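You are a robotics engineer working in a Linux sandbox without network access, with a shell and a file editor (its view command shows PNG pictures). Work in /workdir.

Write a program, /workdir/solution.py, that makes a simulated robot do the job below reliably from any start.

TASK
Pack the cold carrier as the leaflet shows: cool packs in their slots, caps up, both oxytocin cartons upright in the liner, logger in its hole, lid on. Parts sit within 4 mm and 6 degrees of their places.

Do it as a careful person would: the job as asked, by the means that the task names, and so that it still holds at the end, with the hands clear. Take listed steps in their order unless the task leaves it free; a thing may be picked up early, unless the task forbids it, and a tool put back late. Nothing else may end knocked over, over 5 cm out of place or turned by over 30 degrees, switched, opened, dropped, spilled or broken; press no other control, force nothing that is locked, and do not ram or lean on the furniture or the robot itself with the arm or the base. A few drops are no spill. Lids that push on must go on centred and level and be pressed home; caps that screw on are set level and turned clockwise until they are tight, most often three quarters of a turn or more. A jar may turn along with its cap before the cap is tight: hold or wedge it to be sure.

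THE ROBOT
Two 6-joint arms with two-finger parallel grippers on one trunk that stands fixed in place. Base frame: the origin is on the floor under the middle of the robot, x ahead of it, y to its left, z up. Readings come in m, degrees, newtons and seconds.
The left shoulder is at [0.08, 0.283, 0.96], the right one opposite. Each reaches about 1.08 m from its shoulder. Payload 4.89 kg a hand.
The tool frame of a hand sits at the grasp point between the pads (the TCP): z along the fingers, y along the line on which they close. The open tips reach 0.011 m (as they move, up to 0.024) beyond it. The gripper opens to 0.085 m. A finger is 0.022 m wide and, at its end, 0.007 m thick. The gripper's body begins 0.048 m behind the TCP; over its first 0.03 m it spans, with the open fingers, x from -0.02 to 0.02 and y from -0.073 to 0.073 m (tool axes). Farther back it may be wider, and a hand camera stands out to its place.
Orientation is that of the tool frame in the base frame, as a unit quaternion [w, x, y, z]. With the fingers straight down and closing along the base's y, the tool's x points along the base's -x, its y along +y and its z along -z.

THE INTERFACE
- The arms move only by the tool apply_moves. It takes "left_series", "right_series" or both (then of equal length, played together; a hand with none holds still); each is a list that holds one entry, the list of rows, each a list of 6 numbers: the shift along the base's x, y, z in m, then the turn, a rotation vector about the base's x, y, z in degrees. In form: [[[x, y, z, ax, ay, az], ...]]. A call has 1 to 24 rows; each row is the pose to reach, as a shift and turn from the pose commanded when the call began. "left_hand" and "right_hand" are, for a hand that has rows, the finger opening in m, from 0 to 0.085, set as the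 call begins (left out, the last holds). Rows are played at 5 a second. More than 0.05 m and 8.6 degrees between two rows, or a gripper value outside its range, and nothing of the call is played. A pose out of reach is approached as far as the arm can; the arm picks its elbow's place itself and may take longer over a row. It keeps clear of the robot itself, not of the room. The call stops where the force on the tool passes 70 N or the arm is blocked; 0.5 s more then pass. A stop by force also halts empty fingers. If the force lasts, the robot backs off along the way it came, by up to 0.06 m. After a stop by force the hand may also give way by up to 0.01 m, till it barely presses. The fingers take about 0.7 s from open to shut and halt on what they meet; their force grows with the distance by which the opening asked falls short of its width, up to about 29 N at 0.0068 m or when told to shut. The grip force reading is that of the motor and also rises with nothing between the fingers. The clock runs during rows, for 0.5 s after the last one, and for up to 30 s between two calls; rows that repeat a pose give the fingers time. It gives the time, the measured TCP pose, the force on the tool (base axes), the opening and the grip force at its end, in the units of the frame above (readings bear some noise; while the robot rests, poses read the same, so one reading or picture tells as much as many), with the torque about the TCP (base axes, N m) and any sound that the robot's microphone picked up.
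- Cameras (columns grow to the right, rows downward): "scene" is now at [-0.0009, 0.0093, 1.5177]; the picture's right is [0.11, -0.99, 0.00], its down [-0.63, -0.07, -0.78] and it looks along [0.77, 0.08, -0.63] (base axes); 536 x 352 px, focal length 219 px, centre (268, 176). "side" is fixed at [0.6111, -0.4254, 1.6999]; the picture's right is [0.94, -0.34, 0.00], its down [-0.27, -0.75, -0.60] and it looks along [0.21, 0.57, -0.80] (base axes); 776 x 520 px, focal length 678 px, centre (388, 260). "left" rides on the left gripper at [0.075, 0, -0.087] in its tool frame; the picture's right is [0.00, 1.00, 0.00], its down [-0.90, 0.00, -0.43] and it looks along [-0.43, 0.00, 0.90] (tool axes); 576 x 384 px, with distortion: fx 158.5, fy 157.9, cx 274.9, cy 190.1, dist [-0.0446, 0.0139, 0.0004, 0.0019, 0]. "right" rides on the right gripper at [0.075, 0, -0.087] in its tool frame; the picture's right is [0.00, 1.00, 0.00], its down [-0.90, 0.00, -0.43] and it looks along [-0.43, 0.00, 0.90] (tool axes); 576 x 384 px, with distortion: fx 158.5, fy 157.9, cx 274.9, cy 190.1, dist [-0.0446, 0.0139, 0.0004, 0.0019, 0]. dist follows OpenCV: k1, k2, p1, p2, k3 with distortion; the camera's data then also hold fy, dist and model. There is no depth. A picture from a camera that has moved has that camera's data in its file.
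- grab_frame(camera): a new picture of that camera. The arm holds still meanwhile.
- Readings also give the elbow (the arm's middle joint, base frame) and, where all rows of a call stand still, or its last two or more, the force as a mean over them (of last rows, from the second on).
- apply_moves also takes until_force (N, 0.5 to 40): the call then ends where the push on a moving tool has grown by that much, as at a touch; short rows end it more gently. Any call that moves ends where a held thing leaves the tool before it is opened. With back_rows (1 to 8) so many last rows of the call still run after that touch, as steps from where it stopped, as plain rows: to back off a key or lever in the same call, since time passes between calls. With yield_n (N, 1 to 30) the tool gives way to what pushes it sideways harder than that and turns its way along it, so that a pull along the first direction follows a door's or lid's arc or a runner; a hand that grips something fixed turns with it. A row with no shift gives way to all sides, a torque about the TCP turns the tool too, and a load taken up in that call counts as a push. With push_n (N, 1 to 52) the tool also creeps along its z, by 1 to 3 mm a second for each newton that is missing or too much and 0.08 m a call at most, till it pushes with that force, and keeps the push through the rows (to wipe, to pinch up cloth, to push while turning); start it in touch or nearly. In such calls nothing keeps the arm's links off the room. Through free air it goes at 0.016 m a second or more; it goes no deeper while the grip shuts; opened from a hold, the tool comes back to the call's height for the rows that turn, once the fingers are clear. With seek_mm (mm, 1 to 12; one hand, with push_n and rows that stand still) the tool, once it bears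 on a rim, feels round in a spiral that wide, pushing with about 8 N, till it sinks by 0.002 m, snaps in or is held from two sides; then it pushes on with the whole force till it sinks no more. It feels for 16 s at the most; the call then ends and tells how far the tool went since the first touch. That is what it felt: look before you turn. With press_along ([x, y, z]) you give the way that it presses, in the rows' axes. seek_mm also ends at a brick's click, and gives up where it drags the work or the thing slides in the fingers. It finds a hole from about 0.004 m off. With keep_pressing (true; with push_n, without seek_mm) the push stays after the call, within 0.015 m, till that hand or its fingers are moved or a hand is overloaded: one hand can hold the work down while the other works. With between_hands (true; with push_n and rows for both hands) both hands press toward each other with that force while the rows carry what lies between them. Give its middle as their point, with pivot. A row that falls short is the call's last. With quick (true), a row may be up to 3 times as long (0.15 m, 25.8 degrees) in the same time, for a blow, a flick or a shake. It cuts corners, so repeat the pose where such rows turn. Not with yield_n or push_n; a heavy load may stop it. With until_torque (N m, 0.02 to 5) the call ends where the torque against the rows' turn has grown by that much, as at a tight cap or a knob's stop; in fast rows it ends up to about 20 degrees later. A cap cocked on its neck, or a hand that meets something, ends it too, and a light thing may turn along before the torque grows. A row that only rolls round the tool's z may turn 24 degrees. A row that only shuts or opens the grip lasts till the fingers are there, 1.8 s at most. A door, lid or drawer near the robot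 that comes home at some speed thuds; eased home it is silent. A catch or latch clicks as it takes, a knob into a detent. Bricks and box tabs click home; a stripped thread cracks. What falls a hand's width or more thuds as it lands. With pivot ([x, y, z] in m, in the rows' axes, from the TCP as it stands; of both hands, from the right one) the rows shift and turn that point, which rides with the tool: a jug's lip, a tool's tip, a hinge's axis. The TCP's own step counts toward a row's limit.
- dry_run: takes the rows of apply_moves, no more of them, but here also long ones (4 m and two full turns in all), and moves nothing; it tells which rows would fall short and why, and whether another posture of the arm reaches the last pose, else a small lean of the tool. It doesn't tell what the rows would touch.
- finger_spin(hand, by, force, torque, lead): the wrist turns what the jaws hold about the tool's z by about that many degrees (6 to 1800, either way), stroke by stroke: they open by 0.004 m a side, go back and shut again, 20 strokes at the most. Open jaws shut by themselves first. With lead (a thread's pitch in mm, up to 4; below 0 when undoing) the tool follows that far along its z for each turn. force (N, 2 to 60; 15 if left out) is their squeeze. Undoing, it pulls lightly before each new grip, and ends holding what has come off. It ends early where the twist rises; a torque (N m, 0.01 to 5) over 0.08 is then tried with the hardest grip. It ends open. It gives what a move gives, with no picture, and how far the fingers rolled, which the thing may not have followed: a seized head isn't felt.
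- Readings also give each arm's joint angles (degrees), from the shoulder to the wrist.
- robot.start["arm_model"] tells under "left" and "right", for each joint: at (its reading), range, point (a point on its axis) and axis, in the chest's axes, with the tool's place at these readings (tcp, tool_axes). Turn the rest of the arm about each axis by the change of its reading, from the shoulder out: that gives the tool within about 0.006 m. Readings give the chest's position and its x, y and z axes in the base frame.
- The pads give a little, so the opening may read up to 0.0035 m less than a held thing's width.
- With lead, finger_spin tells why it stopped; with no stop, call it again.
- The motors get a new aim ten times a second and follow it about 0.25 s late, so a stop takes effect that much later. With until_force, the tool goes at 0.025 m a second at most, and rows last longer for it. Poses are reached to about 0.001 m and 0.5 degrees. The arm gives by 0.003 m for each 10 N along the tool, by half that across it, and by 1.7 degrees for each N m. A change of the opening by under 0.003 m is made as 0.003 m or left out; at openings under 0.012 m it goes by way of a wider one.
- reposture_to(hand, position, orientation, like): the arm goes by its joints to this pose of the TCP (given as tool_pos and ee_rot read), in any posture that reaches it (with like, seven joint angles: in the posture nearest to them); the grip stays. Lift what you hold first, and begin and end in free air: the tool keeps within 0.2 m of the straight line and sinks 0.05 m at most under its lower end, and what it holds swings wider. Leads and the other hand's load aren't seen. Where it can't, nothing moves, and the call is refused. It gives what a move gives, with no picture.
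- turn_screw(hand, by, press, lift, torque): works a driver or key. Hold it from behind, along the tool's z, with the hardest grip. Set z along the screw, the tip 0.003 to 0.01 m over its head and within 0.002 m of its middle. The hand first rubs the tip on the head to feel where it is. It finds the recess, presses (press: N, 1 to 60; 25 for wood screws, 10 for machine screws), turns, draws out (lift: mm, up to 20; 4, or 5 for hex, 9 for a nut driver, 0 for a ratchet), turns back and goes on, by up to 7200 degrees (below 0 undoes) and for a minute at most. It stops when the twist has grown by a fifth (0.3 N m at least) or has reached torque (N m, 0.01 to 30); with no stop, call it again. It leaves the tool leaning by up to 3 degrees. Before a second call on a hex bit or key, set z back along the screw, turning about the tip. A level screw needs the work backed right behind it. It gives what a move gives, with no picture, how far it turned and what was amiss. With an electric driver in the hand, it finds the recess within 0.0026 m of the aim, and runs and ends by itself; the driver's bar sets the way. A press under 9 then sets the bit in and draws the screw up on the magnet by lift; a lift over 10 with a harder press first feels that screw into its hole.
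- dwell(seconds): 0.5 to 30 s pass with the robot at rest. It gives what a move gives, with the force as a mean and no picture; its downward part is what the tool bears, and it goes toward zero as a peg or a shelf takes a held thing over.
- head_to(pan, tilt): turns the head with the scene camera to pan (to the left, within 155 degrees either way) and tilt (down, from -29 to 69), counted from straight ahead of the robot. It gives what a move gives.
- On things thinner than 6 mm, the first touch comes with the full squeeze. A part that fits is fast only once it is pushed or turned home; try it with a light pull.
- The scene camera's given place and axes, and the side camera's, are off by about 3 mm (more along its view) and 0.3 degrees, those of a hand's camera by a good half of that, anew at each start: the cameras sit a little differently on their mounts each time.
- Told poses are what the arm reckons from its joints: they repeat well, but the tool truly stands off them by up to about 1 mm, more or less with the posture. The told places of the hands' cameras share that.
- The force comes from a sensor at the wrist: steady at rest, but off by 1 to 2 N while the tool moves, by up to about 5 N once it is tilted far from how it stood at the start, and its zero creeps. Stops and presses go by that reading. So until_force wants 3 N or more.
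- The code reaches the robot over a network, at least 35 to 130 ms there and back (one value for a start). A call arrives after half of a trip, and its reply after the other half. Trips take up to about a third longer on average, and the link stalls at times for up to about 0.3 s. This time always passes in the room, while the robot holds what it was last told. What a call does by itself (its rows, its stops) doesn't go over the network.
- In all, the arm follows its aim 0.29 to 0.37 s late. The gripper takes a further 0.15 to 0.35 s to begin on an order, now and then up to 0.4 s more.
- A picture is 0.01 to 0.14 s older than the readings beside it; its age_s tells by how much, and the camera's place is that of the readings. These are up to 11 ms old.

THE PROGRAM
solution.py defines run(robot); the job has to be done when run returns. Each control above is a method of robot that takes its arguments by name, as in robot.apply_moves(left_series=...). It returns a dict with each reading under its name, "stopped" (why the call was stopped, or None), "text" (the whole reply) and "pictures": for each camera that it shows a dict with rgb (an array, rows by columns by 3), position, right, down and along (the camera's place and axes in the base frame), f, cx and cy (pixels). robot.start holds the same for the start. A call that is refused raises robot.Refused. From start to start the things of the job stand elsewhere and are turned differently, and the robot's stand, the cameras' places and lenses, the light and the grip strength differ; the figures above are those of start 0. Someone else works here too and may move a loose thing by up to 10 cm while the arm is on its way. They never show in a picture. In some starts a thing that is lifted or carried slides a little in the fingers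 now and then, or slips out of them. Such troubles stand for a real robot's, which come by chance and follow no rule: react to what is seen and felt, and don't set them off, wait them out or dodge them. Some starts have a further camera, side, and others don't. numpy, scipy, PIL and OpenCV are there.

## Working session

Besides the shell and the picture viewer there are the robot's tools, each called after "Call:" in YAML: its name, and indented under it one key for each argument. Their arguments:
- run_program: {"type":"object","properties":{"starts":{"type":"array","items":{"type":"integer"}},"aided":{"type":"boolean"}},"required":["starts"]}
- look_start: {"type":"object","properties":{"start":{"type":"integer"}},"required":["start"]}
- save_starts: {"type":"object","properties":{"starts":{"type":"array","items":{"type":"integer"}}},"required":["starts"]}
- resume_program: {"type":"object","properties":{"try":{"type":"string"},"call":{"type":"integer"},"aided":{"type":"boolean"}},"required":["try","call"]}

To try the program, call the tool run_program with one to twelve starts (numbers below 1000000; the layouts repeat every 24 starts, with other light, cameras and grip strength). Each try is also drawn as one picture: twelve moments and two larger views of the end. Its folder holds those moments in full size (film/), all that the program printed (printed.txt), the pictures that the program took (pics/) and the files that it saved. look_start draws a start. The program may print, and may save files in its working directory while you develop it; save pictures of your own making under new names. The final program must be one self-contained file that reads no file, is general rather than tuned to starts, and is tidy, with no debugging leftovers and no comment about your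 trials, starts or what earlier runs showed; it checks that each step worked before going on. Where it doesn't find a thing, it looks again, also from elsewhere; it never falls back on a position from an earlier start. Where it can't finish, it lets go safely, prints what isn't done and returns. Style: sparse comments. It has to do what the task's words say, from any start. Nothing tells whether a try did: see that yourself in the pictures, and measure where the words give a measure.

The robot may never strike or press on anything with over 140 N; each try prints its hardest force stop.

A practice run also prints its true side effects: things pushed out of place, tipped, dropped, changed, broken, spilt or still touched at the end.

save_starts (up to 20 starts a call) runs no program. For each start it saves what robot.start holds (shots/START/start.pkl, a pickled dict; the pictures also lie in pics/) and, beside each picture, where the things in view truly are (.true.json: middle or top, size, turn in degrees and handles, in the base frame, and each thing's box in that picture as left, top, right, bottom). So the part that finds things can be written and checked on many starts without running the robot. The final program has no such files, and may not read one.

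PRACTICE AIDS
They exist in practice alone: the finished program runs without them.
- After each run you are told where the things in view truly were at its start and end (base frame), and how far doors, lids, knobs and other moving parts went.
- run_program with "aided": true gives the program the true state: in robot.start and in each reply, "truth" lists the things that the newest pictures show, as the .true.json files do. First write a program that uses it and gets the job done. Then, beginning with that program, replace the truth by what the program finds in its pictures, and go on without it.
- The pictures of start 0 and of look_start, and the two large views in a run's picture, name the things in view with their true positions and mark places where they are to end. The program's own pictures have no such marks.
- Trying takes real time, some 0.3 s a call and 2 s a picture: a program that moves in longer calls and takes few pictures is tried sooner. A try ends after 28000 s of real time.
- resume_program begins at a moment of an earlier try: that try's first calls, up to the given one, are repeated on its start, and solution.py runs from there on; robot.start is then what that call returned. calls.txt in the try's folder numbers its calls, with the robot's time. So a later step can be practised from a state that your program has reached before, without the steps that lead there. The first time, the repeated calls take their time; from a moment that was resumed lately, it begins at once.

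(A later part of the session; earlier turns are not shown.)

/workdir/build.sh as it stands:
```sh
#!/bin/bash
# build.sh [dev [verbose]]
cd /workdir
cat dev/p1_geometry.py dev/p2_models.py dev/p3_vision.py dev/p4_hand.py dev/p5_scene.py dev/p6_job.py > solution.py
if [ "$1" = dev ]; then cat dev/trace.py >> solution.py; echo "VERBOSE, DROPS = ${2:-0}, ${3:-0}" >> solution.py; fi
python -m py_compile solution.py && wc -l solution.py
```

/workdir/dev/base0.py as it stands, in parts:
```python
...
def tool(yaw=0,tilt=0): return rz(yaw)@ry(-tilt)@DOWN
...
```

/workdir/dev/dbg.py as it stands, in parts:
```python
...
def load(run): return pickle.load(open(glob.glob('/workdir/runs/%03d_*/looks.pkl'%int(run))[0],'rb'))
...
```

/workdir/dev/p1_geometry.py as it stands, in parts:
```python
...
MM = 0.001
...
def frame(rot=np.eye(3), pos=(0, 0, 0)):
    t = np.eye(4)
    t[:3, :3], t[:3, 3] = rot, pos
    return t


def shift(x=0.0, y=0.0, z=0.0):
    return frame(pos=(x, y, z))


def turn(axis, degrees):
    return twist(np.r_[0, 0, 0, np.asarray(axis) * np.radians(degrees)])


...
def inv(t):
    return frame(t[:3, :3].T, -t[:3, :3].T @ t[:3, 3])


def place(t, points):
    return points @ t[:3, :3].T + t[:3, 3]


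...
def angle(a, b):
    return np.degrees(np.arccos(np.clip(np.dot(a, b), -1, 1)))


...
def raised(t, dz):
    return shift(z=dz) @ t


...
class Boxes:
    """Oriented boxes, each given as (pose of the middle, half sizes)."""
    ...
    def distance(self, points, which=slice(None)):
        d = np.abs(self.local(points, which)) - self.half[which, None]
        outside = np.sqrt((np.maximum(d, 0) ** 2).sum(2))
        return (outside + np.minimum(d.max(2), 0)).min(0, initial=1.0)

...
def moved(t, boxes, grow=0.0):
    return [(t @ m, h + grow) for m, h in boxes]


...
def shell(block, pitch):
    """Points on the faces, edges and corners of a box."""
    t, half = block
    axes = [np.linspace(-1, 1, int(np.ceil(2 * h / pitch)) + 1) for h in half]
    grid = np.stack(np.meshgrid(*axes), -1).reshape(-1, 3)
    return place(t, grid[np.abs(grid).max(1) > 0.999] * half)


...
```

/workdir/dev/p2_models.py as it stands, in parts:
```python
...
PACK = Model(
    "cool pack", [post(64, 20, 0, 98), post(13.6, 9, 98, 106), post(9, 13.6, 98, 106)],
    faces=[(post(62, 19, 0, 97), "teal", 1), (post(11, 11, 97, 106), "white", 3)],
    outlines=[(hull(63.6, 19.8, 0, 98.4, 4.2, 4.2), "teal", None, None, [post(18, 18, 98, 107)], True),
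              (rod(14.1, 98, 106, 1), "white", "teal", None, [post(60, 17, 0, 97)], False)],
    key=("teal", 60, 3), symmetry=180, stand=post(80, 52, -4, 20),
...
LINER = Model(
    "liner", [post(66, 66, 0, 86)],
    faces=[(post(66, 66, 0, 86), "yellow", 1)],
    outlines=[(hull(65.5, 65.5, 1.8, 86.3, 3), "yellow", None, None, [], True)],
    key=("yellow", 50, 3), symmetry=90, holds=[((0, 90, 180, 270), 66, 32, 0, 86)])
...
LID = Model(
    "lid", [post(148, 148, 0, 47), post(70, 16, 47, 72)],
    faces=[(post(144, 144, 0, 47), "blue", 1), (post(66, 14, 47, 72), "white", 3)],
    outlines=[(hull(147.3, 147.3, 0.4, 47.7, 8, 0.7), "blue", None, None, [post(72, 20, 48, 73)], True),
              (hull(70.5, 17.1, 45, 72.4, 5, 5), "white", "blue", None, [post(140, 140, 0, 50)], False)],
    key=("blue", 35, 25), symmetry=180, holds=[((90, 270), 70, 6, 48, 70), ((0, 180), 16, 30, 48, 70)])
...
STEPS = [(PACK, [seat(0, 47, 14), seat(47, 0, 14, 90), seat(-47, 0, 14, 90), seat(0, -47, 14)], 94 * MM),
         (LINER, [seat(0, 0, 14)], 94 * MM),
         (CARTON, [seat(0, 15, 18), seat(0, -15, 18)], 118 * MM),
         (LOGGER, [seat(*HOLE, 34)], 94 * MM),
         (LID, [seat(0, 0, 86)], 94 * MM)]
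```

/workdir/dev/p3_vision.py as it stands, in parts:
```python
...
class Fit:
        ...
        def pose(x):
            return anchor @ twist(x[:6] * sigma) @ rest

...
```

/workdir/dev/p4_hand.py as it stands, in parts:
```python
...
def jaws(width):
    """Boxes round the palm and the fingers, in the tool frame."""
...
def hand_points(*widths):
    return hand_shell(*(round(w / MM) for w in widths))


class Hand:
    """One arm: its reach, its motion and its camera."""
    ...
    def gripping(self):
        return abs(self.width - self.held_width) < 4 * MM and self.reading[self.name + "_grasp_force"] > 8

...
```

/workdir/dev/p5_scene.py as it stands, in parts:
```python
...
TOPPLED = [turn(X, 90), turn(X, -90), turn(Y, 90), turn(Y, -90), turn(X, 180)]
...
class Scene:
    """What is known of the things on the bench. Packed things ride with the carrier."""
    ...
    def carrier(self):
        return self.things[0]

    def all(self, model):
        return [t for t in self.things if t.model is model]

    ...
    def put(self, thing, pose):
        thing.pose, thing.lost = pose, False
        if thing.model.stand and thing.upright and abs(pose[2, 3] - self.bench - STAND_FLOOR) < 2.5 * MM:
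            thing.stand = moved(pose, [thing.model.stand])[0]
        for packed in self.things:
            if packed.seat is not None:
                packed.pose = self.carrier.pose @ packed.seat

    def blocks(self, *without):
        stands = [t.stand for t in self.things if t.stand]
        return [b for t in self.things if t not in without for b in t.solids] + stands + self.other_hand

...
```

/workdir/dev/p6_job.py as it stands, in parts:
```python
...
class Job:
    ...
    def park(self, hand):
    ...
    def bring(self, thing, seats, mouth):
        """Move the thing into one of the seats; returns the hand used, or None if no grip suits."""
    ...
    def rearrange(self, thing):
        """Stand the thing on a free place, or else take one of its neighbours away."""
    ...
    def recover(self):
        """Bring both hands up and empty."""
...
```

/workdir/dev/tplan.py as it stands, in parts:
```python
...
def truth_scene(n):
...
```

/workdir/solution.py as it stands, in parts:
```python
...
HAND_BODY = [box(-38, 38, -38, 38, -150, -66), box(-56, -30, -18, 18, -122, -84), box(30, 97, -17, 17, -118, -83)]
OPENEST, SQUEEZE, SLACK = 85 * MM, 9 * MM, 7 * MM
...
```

```bash
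cd /workdir && cat dev/p6_job.py
```

```text
# ---------------------------------------------------------------- the job

ROUGH_BENCH, MOST_DROP = 0.85, 45 * MM
FIRM, SLID = spread(0.6, 0.5, 0.6, 0.4, 0.5, 0.4), spread(8, 0.6, 10, 0.6, 8, 0.6)
NUDGES = np.array([(0, 0), (0, 0), (1, 0), (-1, 0), (0, 1), (0, -1), (2, 0), (-2, 0)]) * 0.9 * MM


class Job:
    def __init__(self, robot):
        self.robot, self.scene = robot, Scene(ROUGH_BENCH)
        self.hands = [Hand(robot, name) for name in ("left", "right")]
        self.just_found, self.cleared = set(), set()

    # -- looking

    def park(self, hand):
        spot = np.r_[hand.base[:2] + (0.47, 0), self.scene.bench + 0.33]
        goal = frame(pos=spot) @ DOWN
        if hand.held:
            swing = turn(Z, -heading(hand.pose[:3, 3] - hand.base))
            goal = frame((swing @ hand.pose)[:3, :3], spot)
        if np.linalg.norm(hand.pose[:3, 3] - spot) > 0.03:
            hand.travel(goal, self.scene.ceiling(hand.held))

    def make_way(self, hand):
        for other in self.hands:
            if other is not hand:
                self.park(other)

    def view_from(self, hand, tool):
        self.make_way(hand)
        hand.travel(tool, self.scene.ceiling(*(h.held for h in self.hands)) + 0.02,
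                    None if hand.width > 0.08 else OPENEST)
        return hand.look()

    def tour(self, middle, offsets, distance, spin, lean):
        """Views of places round middle, each taken by the nearer free hand."""
        views = []
        for offset in offsets:
            target = np.r_[middle[:2] + offset, self.scene.bench + 0.06]
            free = sorted((h for h in self.hands if not h.held), key=lambda h: np.linalg.norm(h.base - target))
            for hand in free:
                tool = hand.vantage(target, distance, spin, lean)
                if tool is not None:
                    views.append(self.view_from(hand, tool))
                    break
        return views

    def sweeps(self):
        """Views of the whole bench, each lot from new sides."""
        corners = [(0, 0.16), (0.17, 0.12), (0.17, -0.12), (0, -0.18)]
        for spin, lean, wide in ((0, 5, 1), (80, 0, 1), (-80, 0, 1.3), (150, 25, 1)):
            corners = corners[::-1]
            yield self.tour(self.scene.carrier.middle, np.array(corners) * [1, wide], 0.28, spin, lean)

    def sight_carrier(self):
        """Rough places of the carrier, from the head's camera."""
        pan, tilt = self.robot.start["head pan, tilt"]
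        for aside in (0, 25, -25):
            if aside:
                self.robot.head_to(pan=pan + aside, tilt=tilt)
            view = View(self.robot.grab_frame(camera="scene")["pictures"]["scene"])
            for fit in self.scene.search(CARRIER, [view], (0.7, 0), 0.45)[:2]:
                if fit.fill > 0.5:
                    yield fit.pose

    def calibrate(self, hand, rough):
        """Calibrate the hand's camera on the carrier; returns the views taken, or none if it failed."""
        scene, target, first = self.scene, place(rough, 0.08 * Z), not self.scene.things
        tools = [hand.vantage(target, d, spin, lean) for d, spin, lean in
                 ((0.28, 0, 25), (0.22, 85, 0), (0.2, 0, 0), (0.22, -85, 0), (0.24, -150, 25))]
        hand.mount = np.eye(4)
        views = [self.view_from(hand, tool) for tool in tools if tool is not None]
        lifts = np.arange(-0.03, 0.031, 0.015) if first else (0,)
        fits = scene.search(CARRIER, views, target, 0.09, lifts=lifts, without=scene.things, count=6)
        for guess in [thing.pose for thing in scene.things + fits[:3]]:
            guess = frame(pos=guess[:3, 3]) @ turn(Z, heading(guess[:3, 0]))
            pose = hand.calibrate(views, guess if first else at_height(guess, scene.bench), 10 if first else 0.7)
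            if pose is not None:
                scene.bench = pose[2, 3] if first else (scene.bench + pose[2, 3]) / 2
                scene.things = [Thing(CARRIER, scene.best_twin(CARRIER, pose, views, scene.things).pose)]
                return views
        return []

    def gather(self, views):
        """Look the bench over until all parts are known."""
        scene = self.scene
        for more in self.sweeps():
            views += more
            if any(all([scene.collect(model, len(seats), views) for model, seats, _ in STEPS[::-1]])
                   for _ in range(2)):
                break
            views = more
        for thing in scene.things[1:]:
            if thing.seat is None and not thing.lost:
                fit = scene.fit(thing.model, thing.pose, views, [thing])
                fit = scene.best_twin(thing.model, fit.pose, views, [thing], thing.pose)
                if fit.good:
                    scene.put(thing, fit.pose)
        scene.bound()

    def survey(self):
        views = []
        for hand in self.hands:
            self.park(hand)
        for hand in self.hands:
            for rough in itertools.chain([t.pose for t in self.scene.things], self.sight_carrier()):
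                taken = self.calibrate(hand, rough)
                if taken:
                    views += taken
                    break
                self.park(hand)
            else:
                raise Trouble("the carrier wasn't found")
        self.gather(views)

    def seek(self, thing, seats=()):
        """Look for a thing that isn't where it was, near its last place first."""
        scene, views = self.scene, []
        thing.lost = True
        near = [view for distance, spin in ((0.28, 0), (0.24, 85), (0.24, -85))
                for view in self.tour(thing.middle, [(0, 0)], distance, spin, 0)]
        for more in itertools.chain([near], self.sweeps()):
            views = views[-3:] + more
            if thing is not scene.carrier and not scene.measure(scene.carrier, more):
                scene.regain(scene.carrier, more, False)
            for other in self.loose():
                gone = [scene.gone(other, view) for view in more if scene.in_sight(other, view)]
                other.lost = other is not scene.carrier and len(gone) > 1 and all(gone)
            if scene.find_seated(thing, seats, views) or scene.regain(thing, views, True):
                return self.just_found.add(thing)
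        raise Trouble(f"the {thing.model.name} wasn't found")

    def loose(self):
        """The carrier and the things that stand about in known places."""
        held = [hand.held for hand in self.hands]
        return [t for t in self.scene.things if t.seat is None and not t.lost and t not in held]

    def has_moved(self, thing, view, needed):
        """Whether this view calls for a new plan; a thing that is needed has to be seen in its place."""
        scene, before = self.scene, thing.pose
        if scene.measure(thing, [view], needed) or scene.regain(thing, [view], False):
            tumbled = needed and (thing in self.just_found or not thing.upright)
            return tumbled and scene.upended(thing, view) or not thing.near(before, 6, 8)
        if thing in self.just_found or not needed and not scene.gone(thing, view):
            return False
        self.seek(thing)
        return True

    def review(self, view, target=None):
        """Check the loose things in this view; True if any of them has moved."""
        changed = False
        for thing in sorted(self.loose(), key=lambda t: t is not target):
            if not thing.lost and (thing is target or self.scene.in_sight(thing, view)):
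                changed |= self.has_moved(thing, view, thing is target)
        return changed

    # -- picking up

    def fetch(self, thing, goals, most_drop, choices=None):
        """Pick the thing up with a grip that suits one of the goals; None if there is no such grip."""
        scene = self.scene
        for _ in range(5):
            if any(t.lost for t in scene.things):
                raise Trouble("something isn't in its place")
            chosen = plan(scene, self.hands, thing, goals(), most_drop, choices or grips(thing.model))
            if chosen is None:
                return None
            hand = chosen.hand
            self.make_way(hand)
            hand.travel(thing.pose @ chosen.grip.tool, scene.ceiling(), chosen.opening)
            if not self.review(hand.look(), thing):
                hand.line(at_height(thing.pose @ chosen.grip.tool, hand.pose[2, 3]))
                self.grasp(hand, thing, chosen.grip, chosen.opening)
                hand.lift(scene.ceiling(thing))
                return chosen
        raise Trouble(f"the {thing.model.name} isn't seen twice in one place")

    def grasp(self, hand, thing, grip, opening):
        scene, name = self.scene, thing.model.name
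        self.just_found.clear()
        thing.lost = not hand.line(thing.pose @ grip.tool, until_force=5)
        if thing.lost:
            raise Trouble(f"the fingers met something above the {name}")
        view = hand.look()
        thing.lost = not scene.measure(thing, [view]) and scene.gone(thing, view)
        if thing.lost:
            raise Trouble(f"the {name} isn't between the fingers")
        off = place(inv(hand.pose) @ thing.pose, grip.tool[:3, 3])[1]
        if abs(off) > 0.8 * MM:
            hand.line(hand.pose @ shift(y=off))
        hand.open_to(grip.width - SQUEEZE)
        hand.held_width = grip.width
        thing.lost = not hand.gripping
        if thing.lost:
            hand.open_to(opening)
            raise Trouble(f"the fingers didn't close on the {name}")
        seen = inv(hand.pose) @ thing.pose @ grip.tool
        pitch = np.degrees(rotvec(seen)[1])
        hand.grip = hand.taken = shift(seen[0, 3], 0, seen[2, 3]) @ turn(Y, pitch) @ inv(grip.tool)
        hand.held = thing

    def meeting(self, giver, taker, goals):
        """Where the giver is to hold its load out, and the plan by which the taker moves it on."""
        scene, thing, across = self.scene, giver.held, unit(taker.base - giver.base)
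        spot = frame(pos=np.r_[(giver.base + taker.base)[:2] / 2 + (0.5, 0), scene.bench + 0.25])
        tools = [spot @ turn(Z, heading(across + ahead * X)) @ turn(Y, -lean) @ turn(Z, spin) @ DOWN
                 for ahead in (0, 0.5) for lean in (0, 25, 40, 55) for spin in range(0, 360, 30)]
        tools.sort(key=lambda t: angle((t @ giver.grip)[:3, 2], unit(Z + 0.6 * across)) + 5 * giver.strain(t))
        for tool in tools[:10]:
            if giver.strain(tool) < np.inf:
                thing.pose = tool @ giver.grip
                scene.other_hand = moved(tool, [WRIST] + HAND_BODY + jaws(giver.width), 3 * MM)
                chosen = plan(scene, [taker], thing, goals, MOST_DROP, grips(thing.model))
                if chosen:
                    return tool, chosen
        raise Trouble(f"the {thing.model.name} can't be passed across")

    def pass_across(self, giver, goals):
        """Let the other hand take the held thing by a grip that suits one of the goals."""
        scene, thing = self.scene, giver.held
        taker = next(hand for hand in self.hands if hand is not giver)
        self.make_way(giver)
        self.park(giver)
        self.measure_held(giver, giver.look())
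        try:
            tool, chosen = self.meeting(giver, taker, goals)
            giver.travel(tool, scene.ceiling(thing))
            taker.travel(thing.pose @ chosen.grip.tool @ shift(z=-0.1), scene.ceiling(thing), chosen.opening)
            view = taker.look()
            if not scene.measure(thing, [view]) and scene.gone(thing, view) or scene.upended(thing, view):
                giver.grip = giver.taken = inv(giver.pose) @ thing.pose
                raise Trouble(f"the {thing.model.name} isn't held as planned")
            try:
                self.grasp(taker, thing, chosen.grip, chosen.opening)
            except Trouble:
                thing.lost = False
                taker.back_off()
                raise
            giver.held = None
            giver.open_to(giver.held_width + 2 * SLACK)
            giver.back_off()
            return chosen
        finally:
            scene.other_hand = []

    def measure_held(self, hand, view):
        """Find how the thing lies in the fingers now."""
        thing, tool = hand.held, hand.pose
        model, others = thing.model, self.scene.cover(thing.model, thing)
        firm = Fit(model, tool @ hand.taken, [view], others, FIRM, tool)
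        guesses = [tool @ hand.taken]
        if firm.score < 0.7 or firm.surprise > 12:
            slides = itertools.product(range(-15, 16, 3), range(-9, 22, 3), range(-44, 45, 4))
            poses = [tool @ shift(x * MM, 0, z * MM) @ turn(Y, a) @ hand.taken for x, z, a in slides]
            guesses += list(distinct(model, np.array(poses), merit(model, poses, [view]), 4))
        slid = max((Fit(model, g, [view], others, SLID, tool) for g in guesses), key=lambda f: f.fill * f.evidence)
        if slid.good and (firm.surprise > 12 or slid.evidence > 1.15 * firm.evidence + 2):
            hand.grip = hand.taken = inv(tool) @ slid.pose
        elif firm.good:
            hand.grip = inv(tool) @ firm.pose
        thing.pose = tool @ hand.grip

    # -- putting down

    def release(self, hand):
        hand.held = None
        hand.open_to(hand.held_width + SLACK)
        hand.lift(self.scene.ceiling())

    def set_down(self, hand, rest):
        """Lower the held thing onto the bench by touch and let go."""
        scene, thing = self.scene, hand.held
        hand.travel(rest @ inv(hand.grip), scene.ceiling(thing))
        view = hand.look()
        self.measure_held(hand, view)
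        if self.review(view):
            raise Trouble("the bench has changed")
        tool = rest @ inv(hand.grip)
        hand.travel(tool, scene.ceiling(thing))
        drop = release_height(tool, hand.width, scene.obstacles(thing))
        hand.line(raised(tool, 0.015 + drop), until_force=4)
        hand.line(raised(tool, drop or -3 * MM), step=2 * MM, until_force=3)
        self.release(hand)
        thing.pose = rest
        thing.lost = not scene.measure(thing, [hand.look()])

    def approach(self, hand, seat):
        """Carry the held thing to its seat and find both anew, from where it leaves the carrier in view."""
        scene, thing = self.scene, hand.held
        for _ in range(4):
            ceiling = scene.ceiling(thing)
            over = hand.hover(scene.carrier.pose @ seat @ inv(hand.grip), ceiling)
            corners = place(scene.carrier.pose, np.vstack([CARRIER.corners * (k, 1.7 - k, 1) for k in (0.7, 1)]))
            aside = [frame(pos=unit(over[:3, 0] * [-1, -1, 0]) * d) @ over for d in np.arange(0.02, 0.11, 0.02)]
            lookouts = [over] + [tool for tool in aside if hand.strain(tool) < np.inf]
            self.make_way(hand)
            hand.travel(max(lookouts, key=lambda tool: min(hand.would_see(tool, corners).sum(), 4)), ceiling)
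            view = hand.look()
            self.measure_held(hand, view)
            if not self.has_moved(scene.carrier, view, True):
                return hand.travel(scene.carrier.pose @ seat @ inv(hand.grip), ceiling)
        raise Trouble("the carrier isn't seen twice in one place")

    def align(self, hand, goal):
        """Bring the held thing to goal, a pose in the carrier."""
        scene, thing, trusted = self.scene, hand.held, False
        for _ in range(5):
            hand.line(scene.carrier.pose @ goal @ inv(hand.grip), until_force=5)
            view = hand.look()
            self.measure_held(hand, view)
            if not scene.measure(scene.carrier, [view]) and not trusted and scene.gone(scene.carrier, view):
                self.approach(hand, goal)
                trusted = True
            elif close(thing.pose, scene.carrier.pose @ goal, 2, 1.5):
                return hand.line(scene.carrier.pose @ goal @ inv(hand.grip), until_force=5)
        raise Trouble(f"the {thing.model.name} doesn't come to rest over its seat")

    def insert(self, hand, seat, mouth):
        """Lower the held thing into its seat as far as the fingers can go, and let go."""
        scene, thing = self.scene, hand.held
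        self.approach(hand, seat)
        for nudge in NUDGES:
            toward = unit((hand.pose[:3, 0] @ scene.carrier.pose[:3, :3])[:2])
            goal = shift(*(nudge[0] * toward + nudge[1] * toward[::-1] * (-1, 1))) @ seat
            self.align(hand, at_height(goal, mouth + 5 * MM))
            start, home = hand.pose, scene.carrier.pose @ goal @ inv(hand.grip)
            drop = release_height(home, hand.width, scene.obstacles(thing))
            hand.line(raised(home, drop or -2 * MM), step=3 * MM, until_force=6)
            if hand.pose[2, 3] < max(home[2, 3] + drop + 3 * MM, start[2, 3] - 0.04):
                return self.release(hand)
            hand.line(start)
        raise Trouble(f"the {thing.model.name} doesn't go in")

    def press(self, thing, seat, force):
        """Push the thing down into its seat with shut fingers; returns the hand used."""
        scene, model = self.scene, thing.model
        obstacles, options = scene.obstacles(thing), []
        spot = np.array([0, 0, model.size[2]]) + (model is LINER) * np.array([0, 32, 0]) * MM
        for hand, yaw, lean in itertools.product(self.hands, range(0, 360, 15), (0, 8, 16, 24)):
            lowest = tip_reach(0) + 11 * MM * np.tan(np.radians(lean))
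            tool = frame(pos=place(scene.carrier.pose @ seat, spot)) @ turn(Z, yaw) @ turn(Y, -lean) @ DOWN
            tool = tool @ shift(z=-lowest)
            rise = obstacles.rise(place(tool, hand_points(0)), MM)
            over = hand.hover(tool, scene.ceiling(), hand_points(0))
            options.append((hand.strain(over, obstacles) + rise / MM, hand, raised(tool, rise or -force * 0.5 * MM)))
        cost, hand, tool = min(options, key=lambda o: o[0])
        if cost == np.inf:
            raise Trouble(f"the {model.name} is out of reach")
        self.make_way(hand)
        hand.travel(tool, scene.ceiling(), 0.0)
        hand.line(tool, step=3 * MM, until_force=force)
        hand.lift(scene.ceiling())
        hand.open_to(OPENEST)
        return hand

    # -- the steps

    def bring(self, thing, seats, mouth):
        """Move the thing into one of the seats; returns the hand used, or None if no grip suits."""
        scene = self.scene
        aims = scene.aims(thing.model, seats)
        by_foot = [g for g in grips(thing.model) if g.tool[2, 3] < 0.45 * thing.model.size[2]]

        def goals():
            return [(scene.carrier.pose @ aim, cost) for aim, cost in aims]

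        chosen = self.fetch(thing, goals, MOST_DROP)
        if not chosen and by_foot and not thing.upright:
            chosen = self.fetch(thing, lambda: [(raised(thing.pose, 0.1), 0)], np.inf, by_foot)
            chosen = chosen and self.pass_across(chosen.hand, goals())
        if chosen:
            self.insert(chosen.hand, aims[chosen.index][0], mouth)
            return chosen.hand

    def rearrange(self, thing):
        """Stand the thing on a free place, or else take one of its neighbours away."""
        scene = self.scene
        apart = {t: Boxes(t.solids).distance(place(thing.pose, thing.model.shell)).min()
                 for t in self.loose() if t is not scene.carrier}
        for other in sorted(apart, key=apart.get):
            if other is thing or apart[other] < 0.08 and (thing, other) not in self.cleared:
                chosen = self.fetch(other, lambda: scene.rests(other, thing), 0.008)
                if chosen:
                    self.set_down(chosen.hand, chosen.goal)
                    return self.cleared.add((thing, other))
        thing.lost = True
        raise Trouble(f"the {thing.model.name} can't be gripped")

    def pack(self, model, seats, mouth):
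        """Put one more thing of this kind into the carrier."""
        scene, pressed = self.scene, False
        if len(scene.all(model)) < len(seats) and not scene.loose(model):
            self.gather([])
        if not scene.loose(model):
            raise Trouble(f"a {model.name} wasn't found")
        seats, thing = scene.free(model, seats), scene.loose(model)[0]
        for _ in range(20):
            while lost := [t for t in [thing] + scene.things if t.lost]:
                self.seek(lost[0], seats if lost[0] is thing else ())
            seat, proud = scene.seat_under(thing, seats)
            if proud < 3 * MM and (pressed or model is not LID):
                thing.seat = inv(scene.carrier.pose) @ raised(thing.pose, -proud)
                return
            try:
                if seat is not None and not pressed:
                    pressed, hand = True, self.press(thing, seat, 20 if model is LID else 10)
                else:
                    pressed = False
                    for thing in [thing] + [t for t in scene.loose(model) if t is not thing and not t.lost]:
                        hand = self.bring(thing, seats, mouth)
                        if hand:
                            break
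                    else:
                        self.rearrange(thing)
                        continue
                view = hand.look()
                scene.measure(scene.carrier, [view])
                thing.lost = not scene.find_seated(thing, seats, [view])
            except Trouble as why:
                print("Trying again:", why)
                self.recover()
        raise Trouble(f"a {model.name} wouldn't go in")

    def recover(self):
        """Bring both hands up and empty."""
        scene = self.scene
        for hand, _ in itertools.product(self.hands, range(3)):
            with contextlib.suppress(Trouble):
                hand.lift(scene.ceiling(hand.held))
                if hand.held:
                    grip = Grip(inv(hand.grip), hand.held_width, 0)
                    chosen = plan(scene, [hand], hand.held, scene.rests(hand.held), 0.015, [grip])
                    if chosen:
                        self.make_way(hand)
                        self.set_down(hand, chosen.goal)
        for hand in self.hands:
            if hand.held:
                thing = hand.held
                with contextlib.suppress(Trouble):
                    hand.line(raised(hand.pose, scene.bench - place(thing.pose, thing.model.shell)[:, 2].min()),
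                              until_force=4)
                thing.lost = True
                self.release(hand)

    def undone(self):
        return [model.name for model, seats, _ in STEPS if self.scene.free(model, seats)]


def run(robot):
    job = Job(robot)
    try:
        job.survey()
        for model, seats, mouth in STEPS:
            for _ in seats:
                job.pack(model, seats, mouth)
    except Trouble as why:
        print(f"Not done ({why}); still to pack:", ", ".join(job.undone()))
    with contextlib.suppress(Trouble):
        job.recover()
        for hand in job.hands:
            job.park(hand)
```

```bash
cd /workdir && cat dev/trace.py && cat dev/tplan.py && cat dev/dbg.py && cat dev/tcol.py && ls runs | tail -30; cat note.sh last.sh
```

```text
# ================= development tracing =================
import sys, pickle, time, traceback
np.set_printoptions(precision=1, suppress=True, linewidth=200)
_NAMES = {'cold carrier': CARRIER, 'cool pack': PACK, 'liner cup': LINER, 'purple oxytocin carton': CARTON, 'temperature logger': LOGGER, 'carrier lid': LID}
_S = dict(truth=[], t=0, job=None, looks=[], call=0, last={})
_out = open('trace.txt', 'w')
def _p(*a): print('%5.0f #%d' % (_S['t'], _S['call']), *a, file=_out, flush=True)
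def _true(model, pose):
    c = place(pose, model.middle)
    ts = [t for t in _S['truth'] if _NAMES.get(t['name']) is model]
    if not ts: return ''
    t = min(ts, key=lambda t: np.linalg.norm(np.array(t['centre']) - c))
    sym = model.symmetry or 1
    return 'err %s yaw %.1f tilt %.1f/%s' % ((c - t['centre']) * 1e3, (heading(pose[:3, 0]) - t['yaw'] + sym / 2) % sym - sym / 2, angle(pose[:3, 2], Z), t['tilt'])
def _f(f): return 'fill %.2f sup %.2f n %d%s' % (f.fill, f.support, f.edges, '' if f.good else ' BAD')
class _Robot:
    def __init__(s, r): s.r = r; s.start = r.start; s.Refused = r.Refused
    def __getattr__(s, name):
        def call(**k):
            r = getattr(s.r, name)(**k); _S['call'] += 1
            if r.get('truth'):
                _S['truth'] = r['truth']
                for t in r['truth']:
                    if 'pack' not in t['name'] and 'carton' not in t['name']:
                        o = _S['last'].get(t['name'])
                        if o is not None and np.linalg.norm(np.array(o) - t['centre']) > 0.003 and not any(h.held and _NAMES.get(t['name']) is h.held.model for h in _S['job'].hands): _S.get('rel', -9) + 3 < _S['call'] and _p('   TRUE MOVE', t['name'], o, t['centre'], t['tilt'])
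                        _S['last'][t['name']] = t['centre']
            _S['t'] = r.get('t', _S['t'])
            if name == 'grab_frame': _S['pic'] = r['pictures'][k['camera']]
            if name == 'apply_moves':
                h = 'left' if 'left_series' in k else 'right'
                heard = r['text'][r['text'].find('heard'):][:40].split('\n')[0] if 'heard' in r['text'] else ''
                if r['stopped'] or heard: _p('   STOP', h, (r['stopped'] or '')[:150], 'F', r[h + '_wrist_force'], 'w', r[h + '_grip_width'], 'z', r[h + '_tool_pos'][2], heard)
            return r
        return call
_fits = []
_Fi = Fit.__init__
def _fi(s, *a, **k): _Fi(s, *a, **k); _fits.append(s)
Fit.__init__ = _fi
def _wrap(cls, name, post):
    f = getattr(cls, name)
    def g(*a, **k):
        _fits.clear(); t0 = time.time()
        r = f(*a, **k)
        post(r, time.time() - t0, *a); return r
    setattr(cls, name, g)
def _look(r, dt, h):
    sc = _S['job'].scene
    _S['looks'].append(dict(call=_S['call'], pic=_S['pic'], hand=h.name, tool=h.pose, width=h.width, told=r.told, mount=h.mount, truth=_S['truth'], bench=sc.bench, held=sc.things.index(h.held) if h.held else None, grip=h.grip,
                            things=[(t.model.name, t.pose, t.seat, t.stand, t.lost) for t in sc.things]))
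_wrap(Hand, 'look', _look)
_wrap(Hand, 'calibrate', lambda r, dt, h, *a: _p('calib', h.name, h.mount[:3, 3] * 1e3, np.round(np.degrees(rotvec(h.mount)), 2).tolist(), None if r is None else ('%.4f' % r[2, 3], _true(CARRIER, r))))
_wrap(Scene, 'collect', lambda r, dt, sc, m, *a: _p('collect', m.name, r, '%.1fs' % dt, [_true(m, t.pose) for t in sc.all(m)], ['%.2f/%.2f' % (f.fill, f.support) for f in sorted(_fits, key=lambda f: -f.score)[:a[0] + 3]]))
def _meas(r, dt, sc, t, v, *a):
    if t is sc.carrier and r and _fits[-1].doubt > 0.0005 and any(h.held for h in _S['job'].hands) and _S.get('verbose'): _p('  carrier not corrected, doubt %.2f' % (_fits[-1].doubt * 1e3))
    f = _fits[-1]; d = np.linalg.norm(t.middle - v[0].eye)
    if not r or f.score < 0.65 or d < 0.2 and _S.get('verbose'): _p('  measure', t.model.name, 'd %.2f' % d, _f(f), _true(t.model, f.pose))
_wrap(Scene, 'measure', _meas)
_wrap(Scene, 'regain', lambda r, dt, sc, t, *a: _p('  regain', t.model.name, r, '%.1fs' % dt, np.round(t.middle, 3).tolist(), _true(t.model, t.pose), ['%.2f/%.2f' % (f.fill, f.support) for f in sorted(_fits, key=lambda f: -f.score)[:4]]))
_wrap(Job, 'fetch', lambda r, dt, j, t, *a: _p('fetched', t.model.name, r and (r.hand.name, '%.0fs' % dt, 'cost %.1f w %.1f/%.0f tilt %.0f' % (r.cost, r.hand.width * 1e3, r.opening * 1e3, np.degrees(np.arcsin(-r.grip.tool[2, 0]))), r.grip.tool[:3, 3] * 1e3)))
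_mh = Job.measure_held
def _held(j, h, v):
    g = h.grip; t0 = h.taken; _fits.clear(); _mh(j, h, v)
    d = inv(h.pose) @ max(_fits[1:], key=lambda f: f.fill * f.evidence).pose
    if _S.get('verbose') or not close(h.grip, g, 1.5, 1) or _fits[-1].score < 0.6:
        _p('  held', 'NOTE slid' if h.taken is not t0 else '', _f(_fits[0]), 'sur %.0f ev %.0f/%.0f' % (_fits[0].surprise, _fits[0].evidence, max(f.evidence for f in _fits[1:])), 'loose', (d - g)[:3, 3] * 1e3, np.degrees(rotvec(d @ inv(g))), 'took', (h.grip - g)[:3, 3] * 1e3, len(_fits), _true(h.held.model, h.held.pose))
Job.measure_held = _held
_wrap(Scene, 'find_seated', lambda r, dt, sc, t, s, v: _p('seated', t.model.name, r, '%.1fs' % dt, (inv(sc.carrier.pose) @ t.pose)[:3, 3] * 1e3, _fits and _f(max(_fits, key=lambda f: f.evidence * f.score)), _true(t.model, t.pose)))
_wrap(Job, 'set_down', lambda r, dt, j, h, p: _p('NOTE set down', np.round(p[:3, 3], 3).tolist(), 'tilt %.0f' % angle(p[:3, 2], Z)))
_rec = Job.recover
def _recover(j):
    e = sys.exc_info()[1]
    if e: _p('TROUBLE', e)
    _rec(j)
Job.recover = _recover
_rel = Job.release
def _release(j, h):
    _S['rel'] = _S['call']; _p('release', h.held.model.name, (inv(j.scene.carrier.pose) @ h.pose @ h.grip)[:3, 3] * 1e3); _rel(j, h)
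Job.release = _release
_wrap(Job, 'press', lambda r, dt, *a: _p('pressed'))
_wrap(Job, 'seek', lambda r, dt, j, t, *a: _p('sought', t.model.name))
_Ji = Job.__init__
def _ji(s, r): _Ji(s, r); _S['job'] = s
Job.__init__ = _ji
_run = run
def run(robot):
    _S['verbose'] = VERBOSE
    try: _run(_Robot(robot))
    except Exception: _p(traceback.format_exc()); print(traceback.format_exc()[-600:])
    _p('end')
    pickle.dump(_S['looks'], open('looks.pkl', 'wb'))

# ---- injected drops
_inj = dict(rng=None, seen=set())
_play = Hand.play
def _play2(h, poses, width=None, **o):
    if DROPS and h.held and not o and _S.get('carry') and len(poses) > 1 and (id(h.held) not in _inj['seen']):
        _inj['seen'].add(id(h.held))
        if _inj['rng'] is None: _inj['rng'] = np.random.default_rng(int(abs(h.pose[:3, 3]).sum() * 1e4) + DROPS)
        r = _inj['rng']
        if r.random() < {PACK: 0.25, LINER: 0.6, CARTON: 0.45, LOGGER: 0.6, LID: 0.6}[h.held.model]:
            k = int(r.integers(0, len(poses) - 1))
            _p('NOTE INJECT drop', h.held.model.name, k, len(poses))
            if k: _play(h, poses[:k])
            return _play(h, poses[k:k + 3], h.held_width + 0.012)
    return _play(h, poses, width, **o)
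Hand.play = _play2
_app = Job.approach
def _approach(j, h, s):
    _S['carry'] = True
    try: return _app(j, h, s)
    finally: _S['carry'] = False
Job.approach = _approach
import sys,pickle,glob,json,time
for f in ['p1_geometry','p2_models','p3_vision','p4_hand','p5_scene']: exec(open(f'/workdir/dev/{f}.py').read())
np.set_printoptions(precision=3,suppress=True,linewidth=200)
NAMES={'cold carrier':CARRIER,'cool pack':PACK,'liner cup':LINER,'purple oxytocin carton':CARTON,'temperature logger':LOGGER,'carrier lid':LID}
def truth_scene(n):
    sc=Scene(0.85); T={}
    for f in glob.glob(f'/workdir/shots/{n}/pics/*.true.json'):
        for t in json.load(open(f))['things']:
            if t['name'] in NAMES: T[(t['name'],round(t['centre'][0],2),round(t['centre'][1],2))]=t
    for t in sorted(T.values(),key=lambda t:t['name']!='cold carrier'):
        p=shift(t['centre'][0],t['centre'][1],t['foot_top_z'][0])@turn(Z,t['yaw'])
        sc.things.append(Thing(NAMES[t['name']],p)); sc.put(sc.things[-1],p)
    sc.bound(); return sc
class R: pass
if __name__=='__main__':
  for n in map(int,sys.argv[1:]):
    r=R(); r.start=pickle.load(open(f'/workdir/shots/{n}/start.pkl','rb')); hands=[Hand(r,h) for h in('left','right')]
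    sc=truth_scene(n); print('start',n,len(sc.things),[(round(h.posture(h.pose)[1],1),r.start[h.name+'_joint angles'][6]) for h in hands])
    for model,seats,mouth in STEPS:
        seats=list(seats)
        for th in sorted(sc.all(model),key=lambda t:t.pose[0,3]):
            turns=range(0,360,30) if model is LOGGER else range(0,360,min(model.symmetry,180))
            G=[(i,s@turn(Z,a),3*(model is CARTON and a>0)) for i,s in enumerate(seats) for a in turns]
            t0=time.time(); p=plan(sc,hands,th,[(sc.carrier.pose@s,c) for i,s,c in G],0.045,grips(model))
            if p is None: print('  ',model.name,'NO PLAN'); i,s=0,seats[0]
            else:
                i,s,c=G[p.index]; a=th.pose@p.grip.tool; b=sc.carrier.pose@s@p.grip.tool; ob=sc.obstacles(th)
                print('   %-9s %-5s cost %4.1f w%2.0f open %2.0f tcp %s tilt %3.0f roll %4.0f %4.0f str %.2f room %4.1f drop %2.0f seat %s c%d %.1fs'%(model.name,p.hand.name,p.cost,p.grip.width/MM,p.opening/MM,np.round(p.grip.tool[:3,3]/MM),np.degrees(np.arcsin(-p.grip.tool[2,0])),p.hand.posture(a)[1],p.hand.posture(b)[1],p.hand.posture(a)[0],ob.distance(place(a,hand_points(p.opening,p.grip.width))).min()/MM,release_height(b,p.grip.width,ob)/MM,np.round(s[:2,3]/MM),c,time.time()-t0))
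            seats.pop(i); th.seat=s; sc.put(sc.carrier,sc.carrier.pose)
import sys,pickle,glob,json,time
sys.path.insert(0,'/workdir/dev')
for f in ['p1_geometry','p2_models','p3_vision','p4_hand','p5_scene','p6_job']: exec(open(f'/workdir/dev/{f}.py').read())
from vt import tile
np.set_printoptions(precision=2,suppress=True,linewidth=200)
MODELS={m.name:m for m in (CARRIER,PACK,LINER,CARTON,LOGGER,LID)}
NAMES={'cold carrier':CARRIER,'cool pack':PACK,'liner cup':LINER,'purple oxytocin carton':CARTON,'temperature logger':LOGGER,'carrier lid':LID}
def load(run): return pickle.load(open(glob.glob('/workdir/runs/%03d_*/looks.pkl'%int(run))[0],'rb'))
def mkview(l,mount=None):
    v=View(l['pic']); v.told=l['told'].copy(); v.pose=v.told@(l['mount'] if mount is None else mount)
    v.blind=blind_mask(v,l['tool'],l['width']) if 'blind_mask' in globals() else v.cover(moved(l['tool'],jaws(l['width'])+HAND_BODY[:1]),2); return v
def mkscene(l):
    sc=Scene(l['bench'])
    for n,p,s,st,lost in l['things']:
        t=Thing(MODELS[n],p); t.seat,t.stand,t.lost=s,st,lost; sc.things.append(t)
    return sc
def tpose(t): return shift(t['centre'][0],t['centre'][1],t['foot_top_z'][0])@turn(Z,t['yaw'])
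def draw(v,items,S=3,crop=True,label=''):
    im=cv2.resize((np.clip(v.img*200,0,255)).astype(np.uint8)[...,::-1],None,fx=S,fy=S,interpolation=cv2.INTER_CUBIC)
    cs,_=cv2.findContours(cv2.resize(v.blind.astype(np.uint8),None,fx=S,fy=S,interpolation=0),cv2.RETR_LIST,cv2.CHAIN_APPROX_SIMPLE); cv2.drawContours(im,cs,-1,(0,255,255),1)
    al=[]
    for model,pose,others in items:
        m=Match(v,model,pose,others,2); al.append(v.project(place(pose,model.shell)))
        for o in model.outlines:
            p,n=v.outline(place(pose,o[0]),2.5)
            for u in v.project(p): cv2.circle(im,tuple(np.round((u+.5)*S-.5).astype(int)),0,(0,0,255),-1)
        for u,e in zip(v.project(place(pose,m.points)),m.error(pose)): cv2.circle(im,tuple(np.round((u+.5)*S-.5).astype(int)),1,(0,255,0) if abs(e)<1 else (0,165,255),-1)
    if crop and al:
        a=np.vstack(al)*S; lo=np.clip(a.min(0)-25,0,None).astype(int); hi=np.clip(a.max(0)+25,0,None).astype(int); im=im[lo[1]:hi[1],lo[0]:hi[0]].copy()
    cv2.putText(im,label,(3,14),0,.5,(255,0,255),1); return im
def save(ims,cols,name='m'):
    im=tile(ims,cols); k=min(1,1700/im.shape[1],1300/im.shape[0]); cv2.imwrite(f'/workdir/view/{name}.png',cv2.resize(im,None,fx=k,fy=k,interpolation=cv2.INTER_AREA))
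def loadall(*pats):
    return {f.split('/')[-2]:pickle.load(open(f,'rb')) for p in pats for f in sorted(glob.glob('/workdir/runs/%s*/looks.pkl'%p))}
def truth_of(l,model,pose):
    c=place(pose,model.middle); ts=[t for t in l['truth'] if NAMES.get(t['name']) is model]
    if not ts: return None
    t=min(ts,key=lambda t:np.linalg.norm(np.array(t['centre'])-c))
    return t if np.linalg.norm(np.array(t['centre'])-c)<0.012 else None
exec(open('/workdir/dev/dbg.py').read())
for pat in sys.argv[1:]:
  for f in sorted(glob.glob('/workdir/runs/%s*/looks.pkl'%pat)):
    L=pickle.load(open(f,'rb'))
    first=next(i for i,l in enumerate(L) if l['things'])
    n=next(i for i,l in enumerate(L) if l['things'] and l['hand']=='right'); 
    k=n
    while k<len(L) and np.allclose(L[k]['mount'],np.eye(4)): k+=1
    mounts={l['hand']:l['mount'] for l in L[:k+8]}
    ls=L[max(first-5,0):k+4]
    views=[mkview(l,mounts[l['hand']]) for l in ls]
    sc=mkscene(ls[-1]); truth={}
    for l in ls:
        for t in l['truth']: truth[(t['name'],tuple(np.round(t['centre'],2)))]=t
    t0=time.time(); out=[]
    for r in range(2):
        ok=[sc.collect(m,len(s),views) for m,s,_ in STEPS[::-1]]
        out.append([m.name for (m,s,_),o in zip(STEPS[::-1],ok) if not o])
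    for t in sc.things[1:]:
        f_=sc.best_twin(t.model,sc.fit(t.model,t.pose,views,[t]).pose,views,[t]); sc.put(t,f_.pose)
    errs=[]
    for t in sc.things[1:]:
        tr=truth_of(dict(truth=list(truth.values())),t.model,t.pose)
        if tr is None: errs.append((t.model.name,'FALSE',t.middle)); continue
        sym=t.model.symmetry or 1; dy=(heading(t.pose[:3,0])-tr['yaw']+sym/2)%sym-sym/2
        e=np.linalg.norm(t.middle-tr['centre'])*1e3
        if e>2 or abs(dy)>2: errs.append((t.model.name,str(np.round((t.middle-tr['centre'])*1e3,1)),round(dy)))
    print(f.split('/')[-2],len(views),'%.0fs'%(time.time()-t0),out,errs,flush=True)
014_start12
014_start13
014_start14
014_start15
014_start16
014_start17
014_start18
014_start19
014_start5
014_start6
014_start7
014_start9
015_start0
015_start12
015_start14
015_start16
015_start18
015_start19
015_start20
015_start21
015_start22
015_start23
015_start3
015_start4
016_start10
016_start22
016_start25
016_start26
016_start29
016_start30
#!/bin/bash
# note.sh RUNPREFIX: noteworthy lines
for d in /workdir/runs/$1*/; do echo "== $(basename $d)"; grep -E "STOP|TROUBLE|regain|sought|BAD|TRUE MOVE|None|pressed|False|Traceback|Error|NOTE" $d/trace.txt | sed 's/stopped in row.*as far along as t//; s/stopped in row.*the force on the tool changed[^F]*//' | cut -c1-${2:-200} | uniq -f2; done
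#!/bin/bash
# last.sh N [width]: traces of the last N runs
for d in $(ls -d /workdir/runs/*/ | tail -${1:-1}); do echo "== $d"; cut -c1-${2:-260} $d/trace.txt; done
```

```bash
cd /workdir && ./build.sh && ls; ls shots | head -30
```

```text
1600 solution.py
__pycache__
build.sh
dev
dev_bak_014
dims.pkl
last.sh
leaf.py
mont.py
note.sh
pics
runs
shots
solution.py
start0
summ.py
t.py
up.py
view
0
1
10
11
12
13
14
15
16
17
18
19
2
20
21
22
23
3
4
5
6
7
8
9
```

```bash
cd /workdir && cat > dev/tlie.py <<'EOF'
# kinematic dry test of bringing toppled things
import sys,pickle,glob,json,time
for f in ['p1_geometry','p2_models','p3_vision','p4_hand','p5_scene','p6_job']: exec(open(f'/workdir/dev/{f}.py').read())
src=open('/workdir/dev/tplan.py').read()
exec(src[src.index('np.set_printoptions'):src.index("if __name__")])
class Fake:
    class Refused(Exception): pass
    def __init__(s,n):
        s.start=pickle.load(open(f'/workdir/shots/{n}/start.pkl','rb')); s.r={k:v for k,v in s.start.items()}; s.job=None; s.least=1
    def apply_moves(s,**k):
        for h in s.job.hands:
            if h.name+'_series' in k:
                w,*v=s.r[h.name+'_ee_rot']; p=frame(Rotation.from_quat([*v,w]).as_matrix(),s.r[h.name+'_tool_pos'])
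                o=[x for x in s.job.hands if x is not h][0]
                w,*v=s.r[o.name+'_ee_rot']; po=frame(Rotation.from_quat([*v,w]).as_matrix(),s.r[o.name+'_tool_pos'])
                ob=Boxes(moved(po,[WRIST]+HAND_BODY+jaws(s.r[o.name+'_grip_width'])))
                if h.name+'_hand' in k:
                    wd=k[h.name+'_hand']; 
                    if s.closing: wd+=SQUEEZE
                    s.r[h.name+'_grip_width']=wd; s.r[h.name+'_grasp_force']=20
                for row in k[h.name+'_series'][0]:
                    q=frame(Rotation.from_rotvec(np.radians(row[3:])).as_matrix()@p[:3,:3],p[:3,3]+row[:3])
                    s.least=min(s.least,ob.distance(place(q,np.vstack([hand_points(s.r[h.name+'_grip_width']),shell(WRIST,0.02)]))).min())
                x,y,z,w=Rotation.from_matrix(q[:3,:3]).as_quat(); s.r[h.name+'_ee_rot']=[w,x,y,z]; s.r[h.name+'_tool_pos']=q[:3,3].tolist()
        s.r['stopped']=None; return dict(s.r)
    closing=False
Hand.look=lambda h: None
Hand.would_see=lambda h,t,p: np.ones(len(p))
Scene.measure=lambda *a,**k: True
Scene.upended=lambda *a: False
Job.review=lambda *a: False
Job.has_moved=lambda *a: False
def mh(j,h,v): h.held.pose=h.pose@h.grip
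Job.measure_held=mh
_g=Job.grasp
def g(j,h,t,grip,o):
    ot=h.open_to
    def o2(w): j.robot.closing=True; ot(w); j.robot.closing=False
    h.open_to=o2
    try: _g(j,h,t,grip,o)
    finally: del h.open_to
    j.log.append('%s w%.0f lean %.0f at %s'%(h.name,grip.width/MM,angle(h.pose[:3,2],-Z),np.round(grip.tool[:3,3]/MM)))
Job.grasp=g
_r=Job.release
def r_(j,h):
    j.log.append('release dz %.0f'%((inv(j.scene.carrier.pose)@h.held.pose)[2,3]/MM)); _r(j,h)
Job.release=r_
rng=np.random.default_rng(int(sys.argv[1]))
which=sys.argv[2].split(',')
for n in map(int,sys.argv[3:]):
  for step,(model,seats,mouth) in enumerate(STEPS):
    if not any(w in model.name for w in which): continue
    f=Fake(n); j=Job(f); f.job=j; j.log=[]; j.scene=sc=truth_scene(n)
    for m,ss,_ in STEPS[:step]:
        for t,s_ in zip(sc.all(m),ss): t.seat=s_
    sc.put(sc.carrier,sc.carrier.pose)
    th=sc.all(model)[0]; lo,hi=sc.ground.min(0)[0],sc.ground.max(0)[0]
    while True:
        xy=rng.uniform(lo,hi); k=rng.integers(len(TOPPLED)) if model in(LINER,LID) else rng.integers(4 if model is not PACK else 2)
        p=shift(*xy,0.9)@turn(Z,rng.uniform(0,360))@TOPPLED[k]@shift(*-model.middle); p=raised(p,0.85-place(p,model.shell)[:,2].min())
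        if cv2.pointPolygonTest(sc.ground,tuple(xy),True)>0 and Boxes(sc.blocks(th)).distance(place(p,model.shell)).min()>0.002: break
    th.pose=p; t0=time.time()
    for h in j.hands: j.park(h)
    res=None
    for attempt in range(5):
        try:
            res=j.bring(th,seats,mouth)
            if res: break
            j.log.append('REARRANGE'); j.rearrange(th)
        except Trouble as e:
            j.log.append('TROUBLE %s'%e); th.lost=False; j.recover()
    print(n,model.name,'k',k,np.round(xy,2),'OK' if res else 'FAIL','%.0fs'%(time.time()-t0),'least %.0f'%(f.least/MM),j.log,flush=True)
EOF
timeout 550 python dev/tlie.py 1 pack,logger,carton,liner 0 1 2 3 2>&1 | cut -c1-420
```

```text
0 cool pack k 1 [0.88 0.07] FAIL 10s least 404 ['REARRANGE', 'left w18 lean 20 at [ 2. -4. 85.]', 'release dz 0', 'REARRANGE', 'right w70 lean 25 at [-0. -4. 75.]', 'release dz -3', 'REARRANGE', "TROUBLE the cool pack can't be gripped", 'REARRANGE', "TROUBLE the cool pack can't be gripped", 'REARRANGE', "TROUBLE the cool pack can't be gripped"]
0 liner k 3 [ 0.71 -0.04] OK 6s least 47 ['right w66 lean 25 at [28. -0.  6.]', 'left w66 lean 30 at [17. -0. 91.]', 'release dz 44']
0 carton k 3 [0.93 0.05] OK 2s least 330 ['right w28 lean 45 at [35. -0. 79.]', 'release dz 59']
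0 logger k 2 [ 0.73 -0.1 ] OK 10s least 23 ['right w18 lean 0 at [-23.   0.  27.]', 'left w18 lean 30 at [-1.  0. 86.]', 'release dz 52']
1 cool pack k 0 [0.88 0.08] FAIL 18s least 254 ['REARRANGE', 'right w70 lean 20 at [-0. -2. 65.]', 'release dz -3', 'REARRANGE', 'left w64 lean 5 at [-0. -1. 94.]', 'release dz -3', 'REARRANGE', 'left w18 lean 30 at [-3. -5. 83.]', 'release dz -3', 'REARRANGE', "TROUBLE the cool pack can't be gripped", 'REARRANGE', "TROUBLE the cool pack can't be gripped"]
1 liner k 4 [ 0.68 -0.12] FAIL 90s least 194 ['left w66 lean 5 at [1. 0. 3.]', "TROUBLE the liner can't be passed across", 'release dz 159', "TROUBLE something isn't in its place", 'left w66 lean 0 at [-0. -0.  3.]', "TROUBLE the liner can't be passed across", 'release dz 167', "TROUBLE something isn't in its place", 'left w66 lean 0 at [-0. -0.  3.]', "TROUBLE the liner can't be passed across", 'release dz 167']
1 carton k 0 [ 0.68 -0.15] OK 3s least 36 ['right w57 lean 0 at [ 0. 14. 32.]', 'left w57 lean 30 at [ -0.  -4. 100.]', 'release dz 34']
1 logger k 2 [ 0.72 -0.11] OK 12s least 23 ['right w18 lean 0 at [-23.   0.  27.]', 'left w18 lean 30 at [-1.  0. 86.]', 'release dz 52']
2 cool pack k 1 [ 0.87 -0.14] OK 2s least 40 ['right w64 lean 15 at [ -0. -15.  16.]', 'left w64 lean 30 at [-0. -1. 94.]', 'release dz 20']
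2 liner k 1 [ 0.73 -0.06] OK 5s least 49 ['right w66 lean 10 at [ -0. -29.  16.]', 'left w66 lean 30 at [ 0. 16. 93.]', 'release dz 40']
2 carton k 3 [0.86 0.14] OK 2s least 449 ['left w28 lean 55 at [ 10.  -0. 110.]', 'release dz 33']
2 logger k 3 [0.9  0.22] OK 9s least 12 ['left w18 lean 10 at [23.  0. 30.]', 'right w18 lean 24 at [ 4.  3. 88.]', 'release dz 47']
3 cool pack k 1 [0.96 0.16] FAIL 4s least 312 ['REARRANGE', 'left w64 lean 20 at [-0. -3. 93.]', 'release dz -3', 'REARRANGE', 'left w64 lean 20 at [-0. -3. 93.]', 'release dz -3', 'REARRANGE', 'left w18 lean 15 at [-2. -3. 85.]', 'release dz -3', 'REARRANGE', 'left w20 lean 20 at [-5.  0. 99.]', 'release dz -3', 'REARRANGE', 'right w70 lean 30 at [-0. -3. 67.]', 'release dz -3']
3 liner k 1 [0.93 0.08] OK 5s least 15 ['left w66 lean 30 at [ -0. -33.  38.]', 'right w66 lean 30 at [ -0. -18.  90.]', 'release dz 44']
3 carton k 0 [ 0.7  -0.16] OK 2s least 198 ['right w57 lean 40 at [ 0. 15. 99.]', 'release dz 36']
3 logger k 0 [0.93 0.15] OK 21s least 23 ['REARRANGE', 'left w18 lean 30 at [ 0. 20. 84.]', 'release dz 6', 'right w18 lean 0 at [ 0. 23. 27.]', 'left w18 lean 30 at [ 0.  1. 86.]', 'release dz 52']
```

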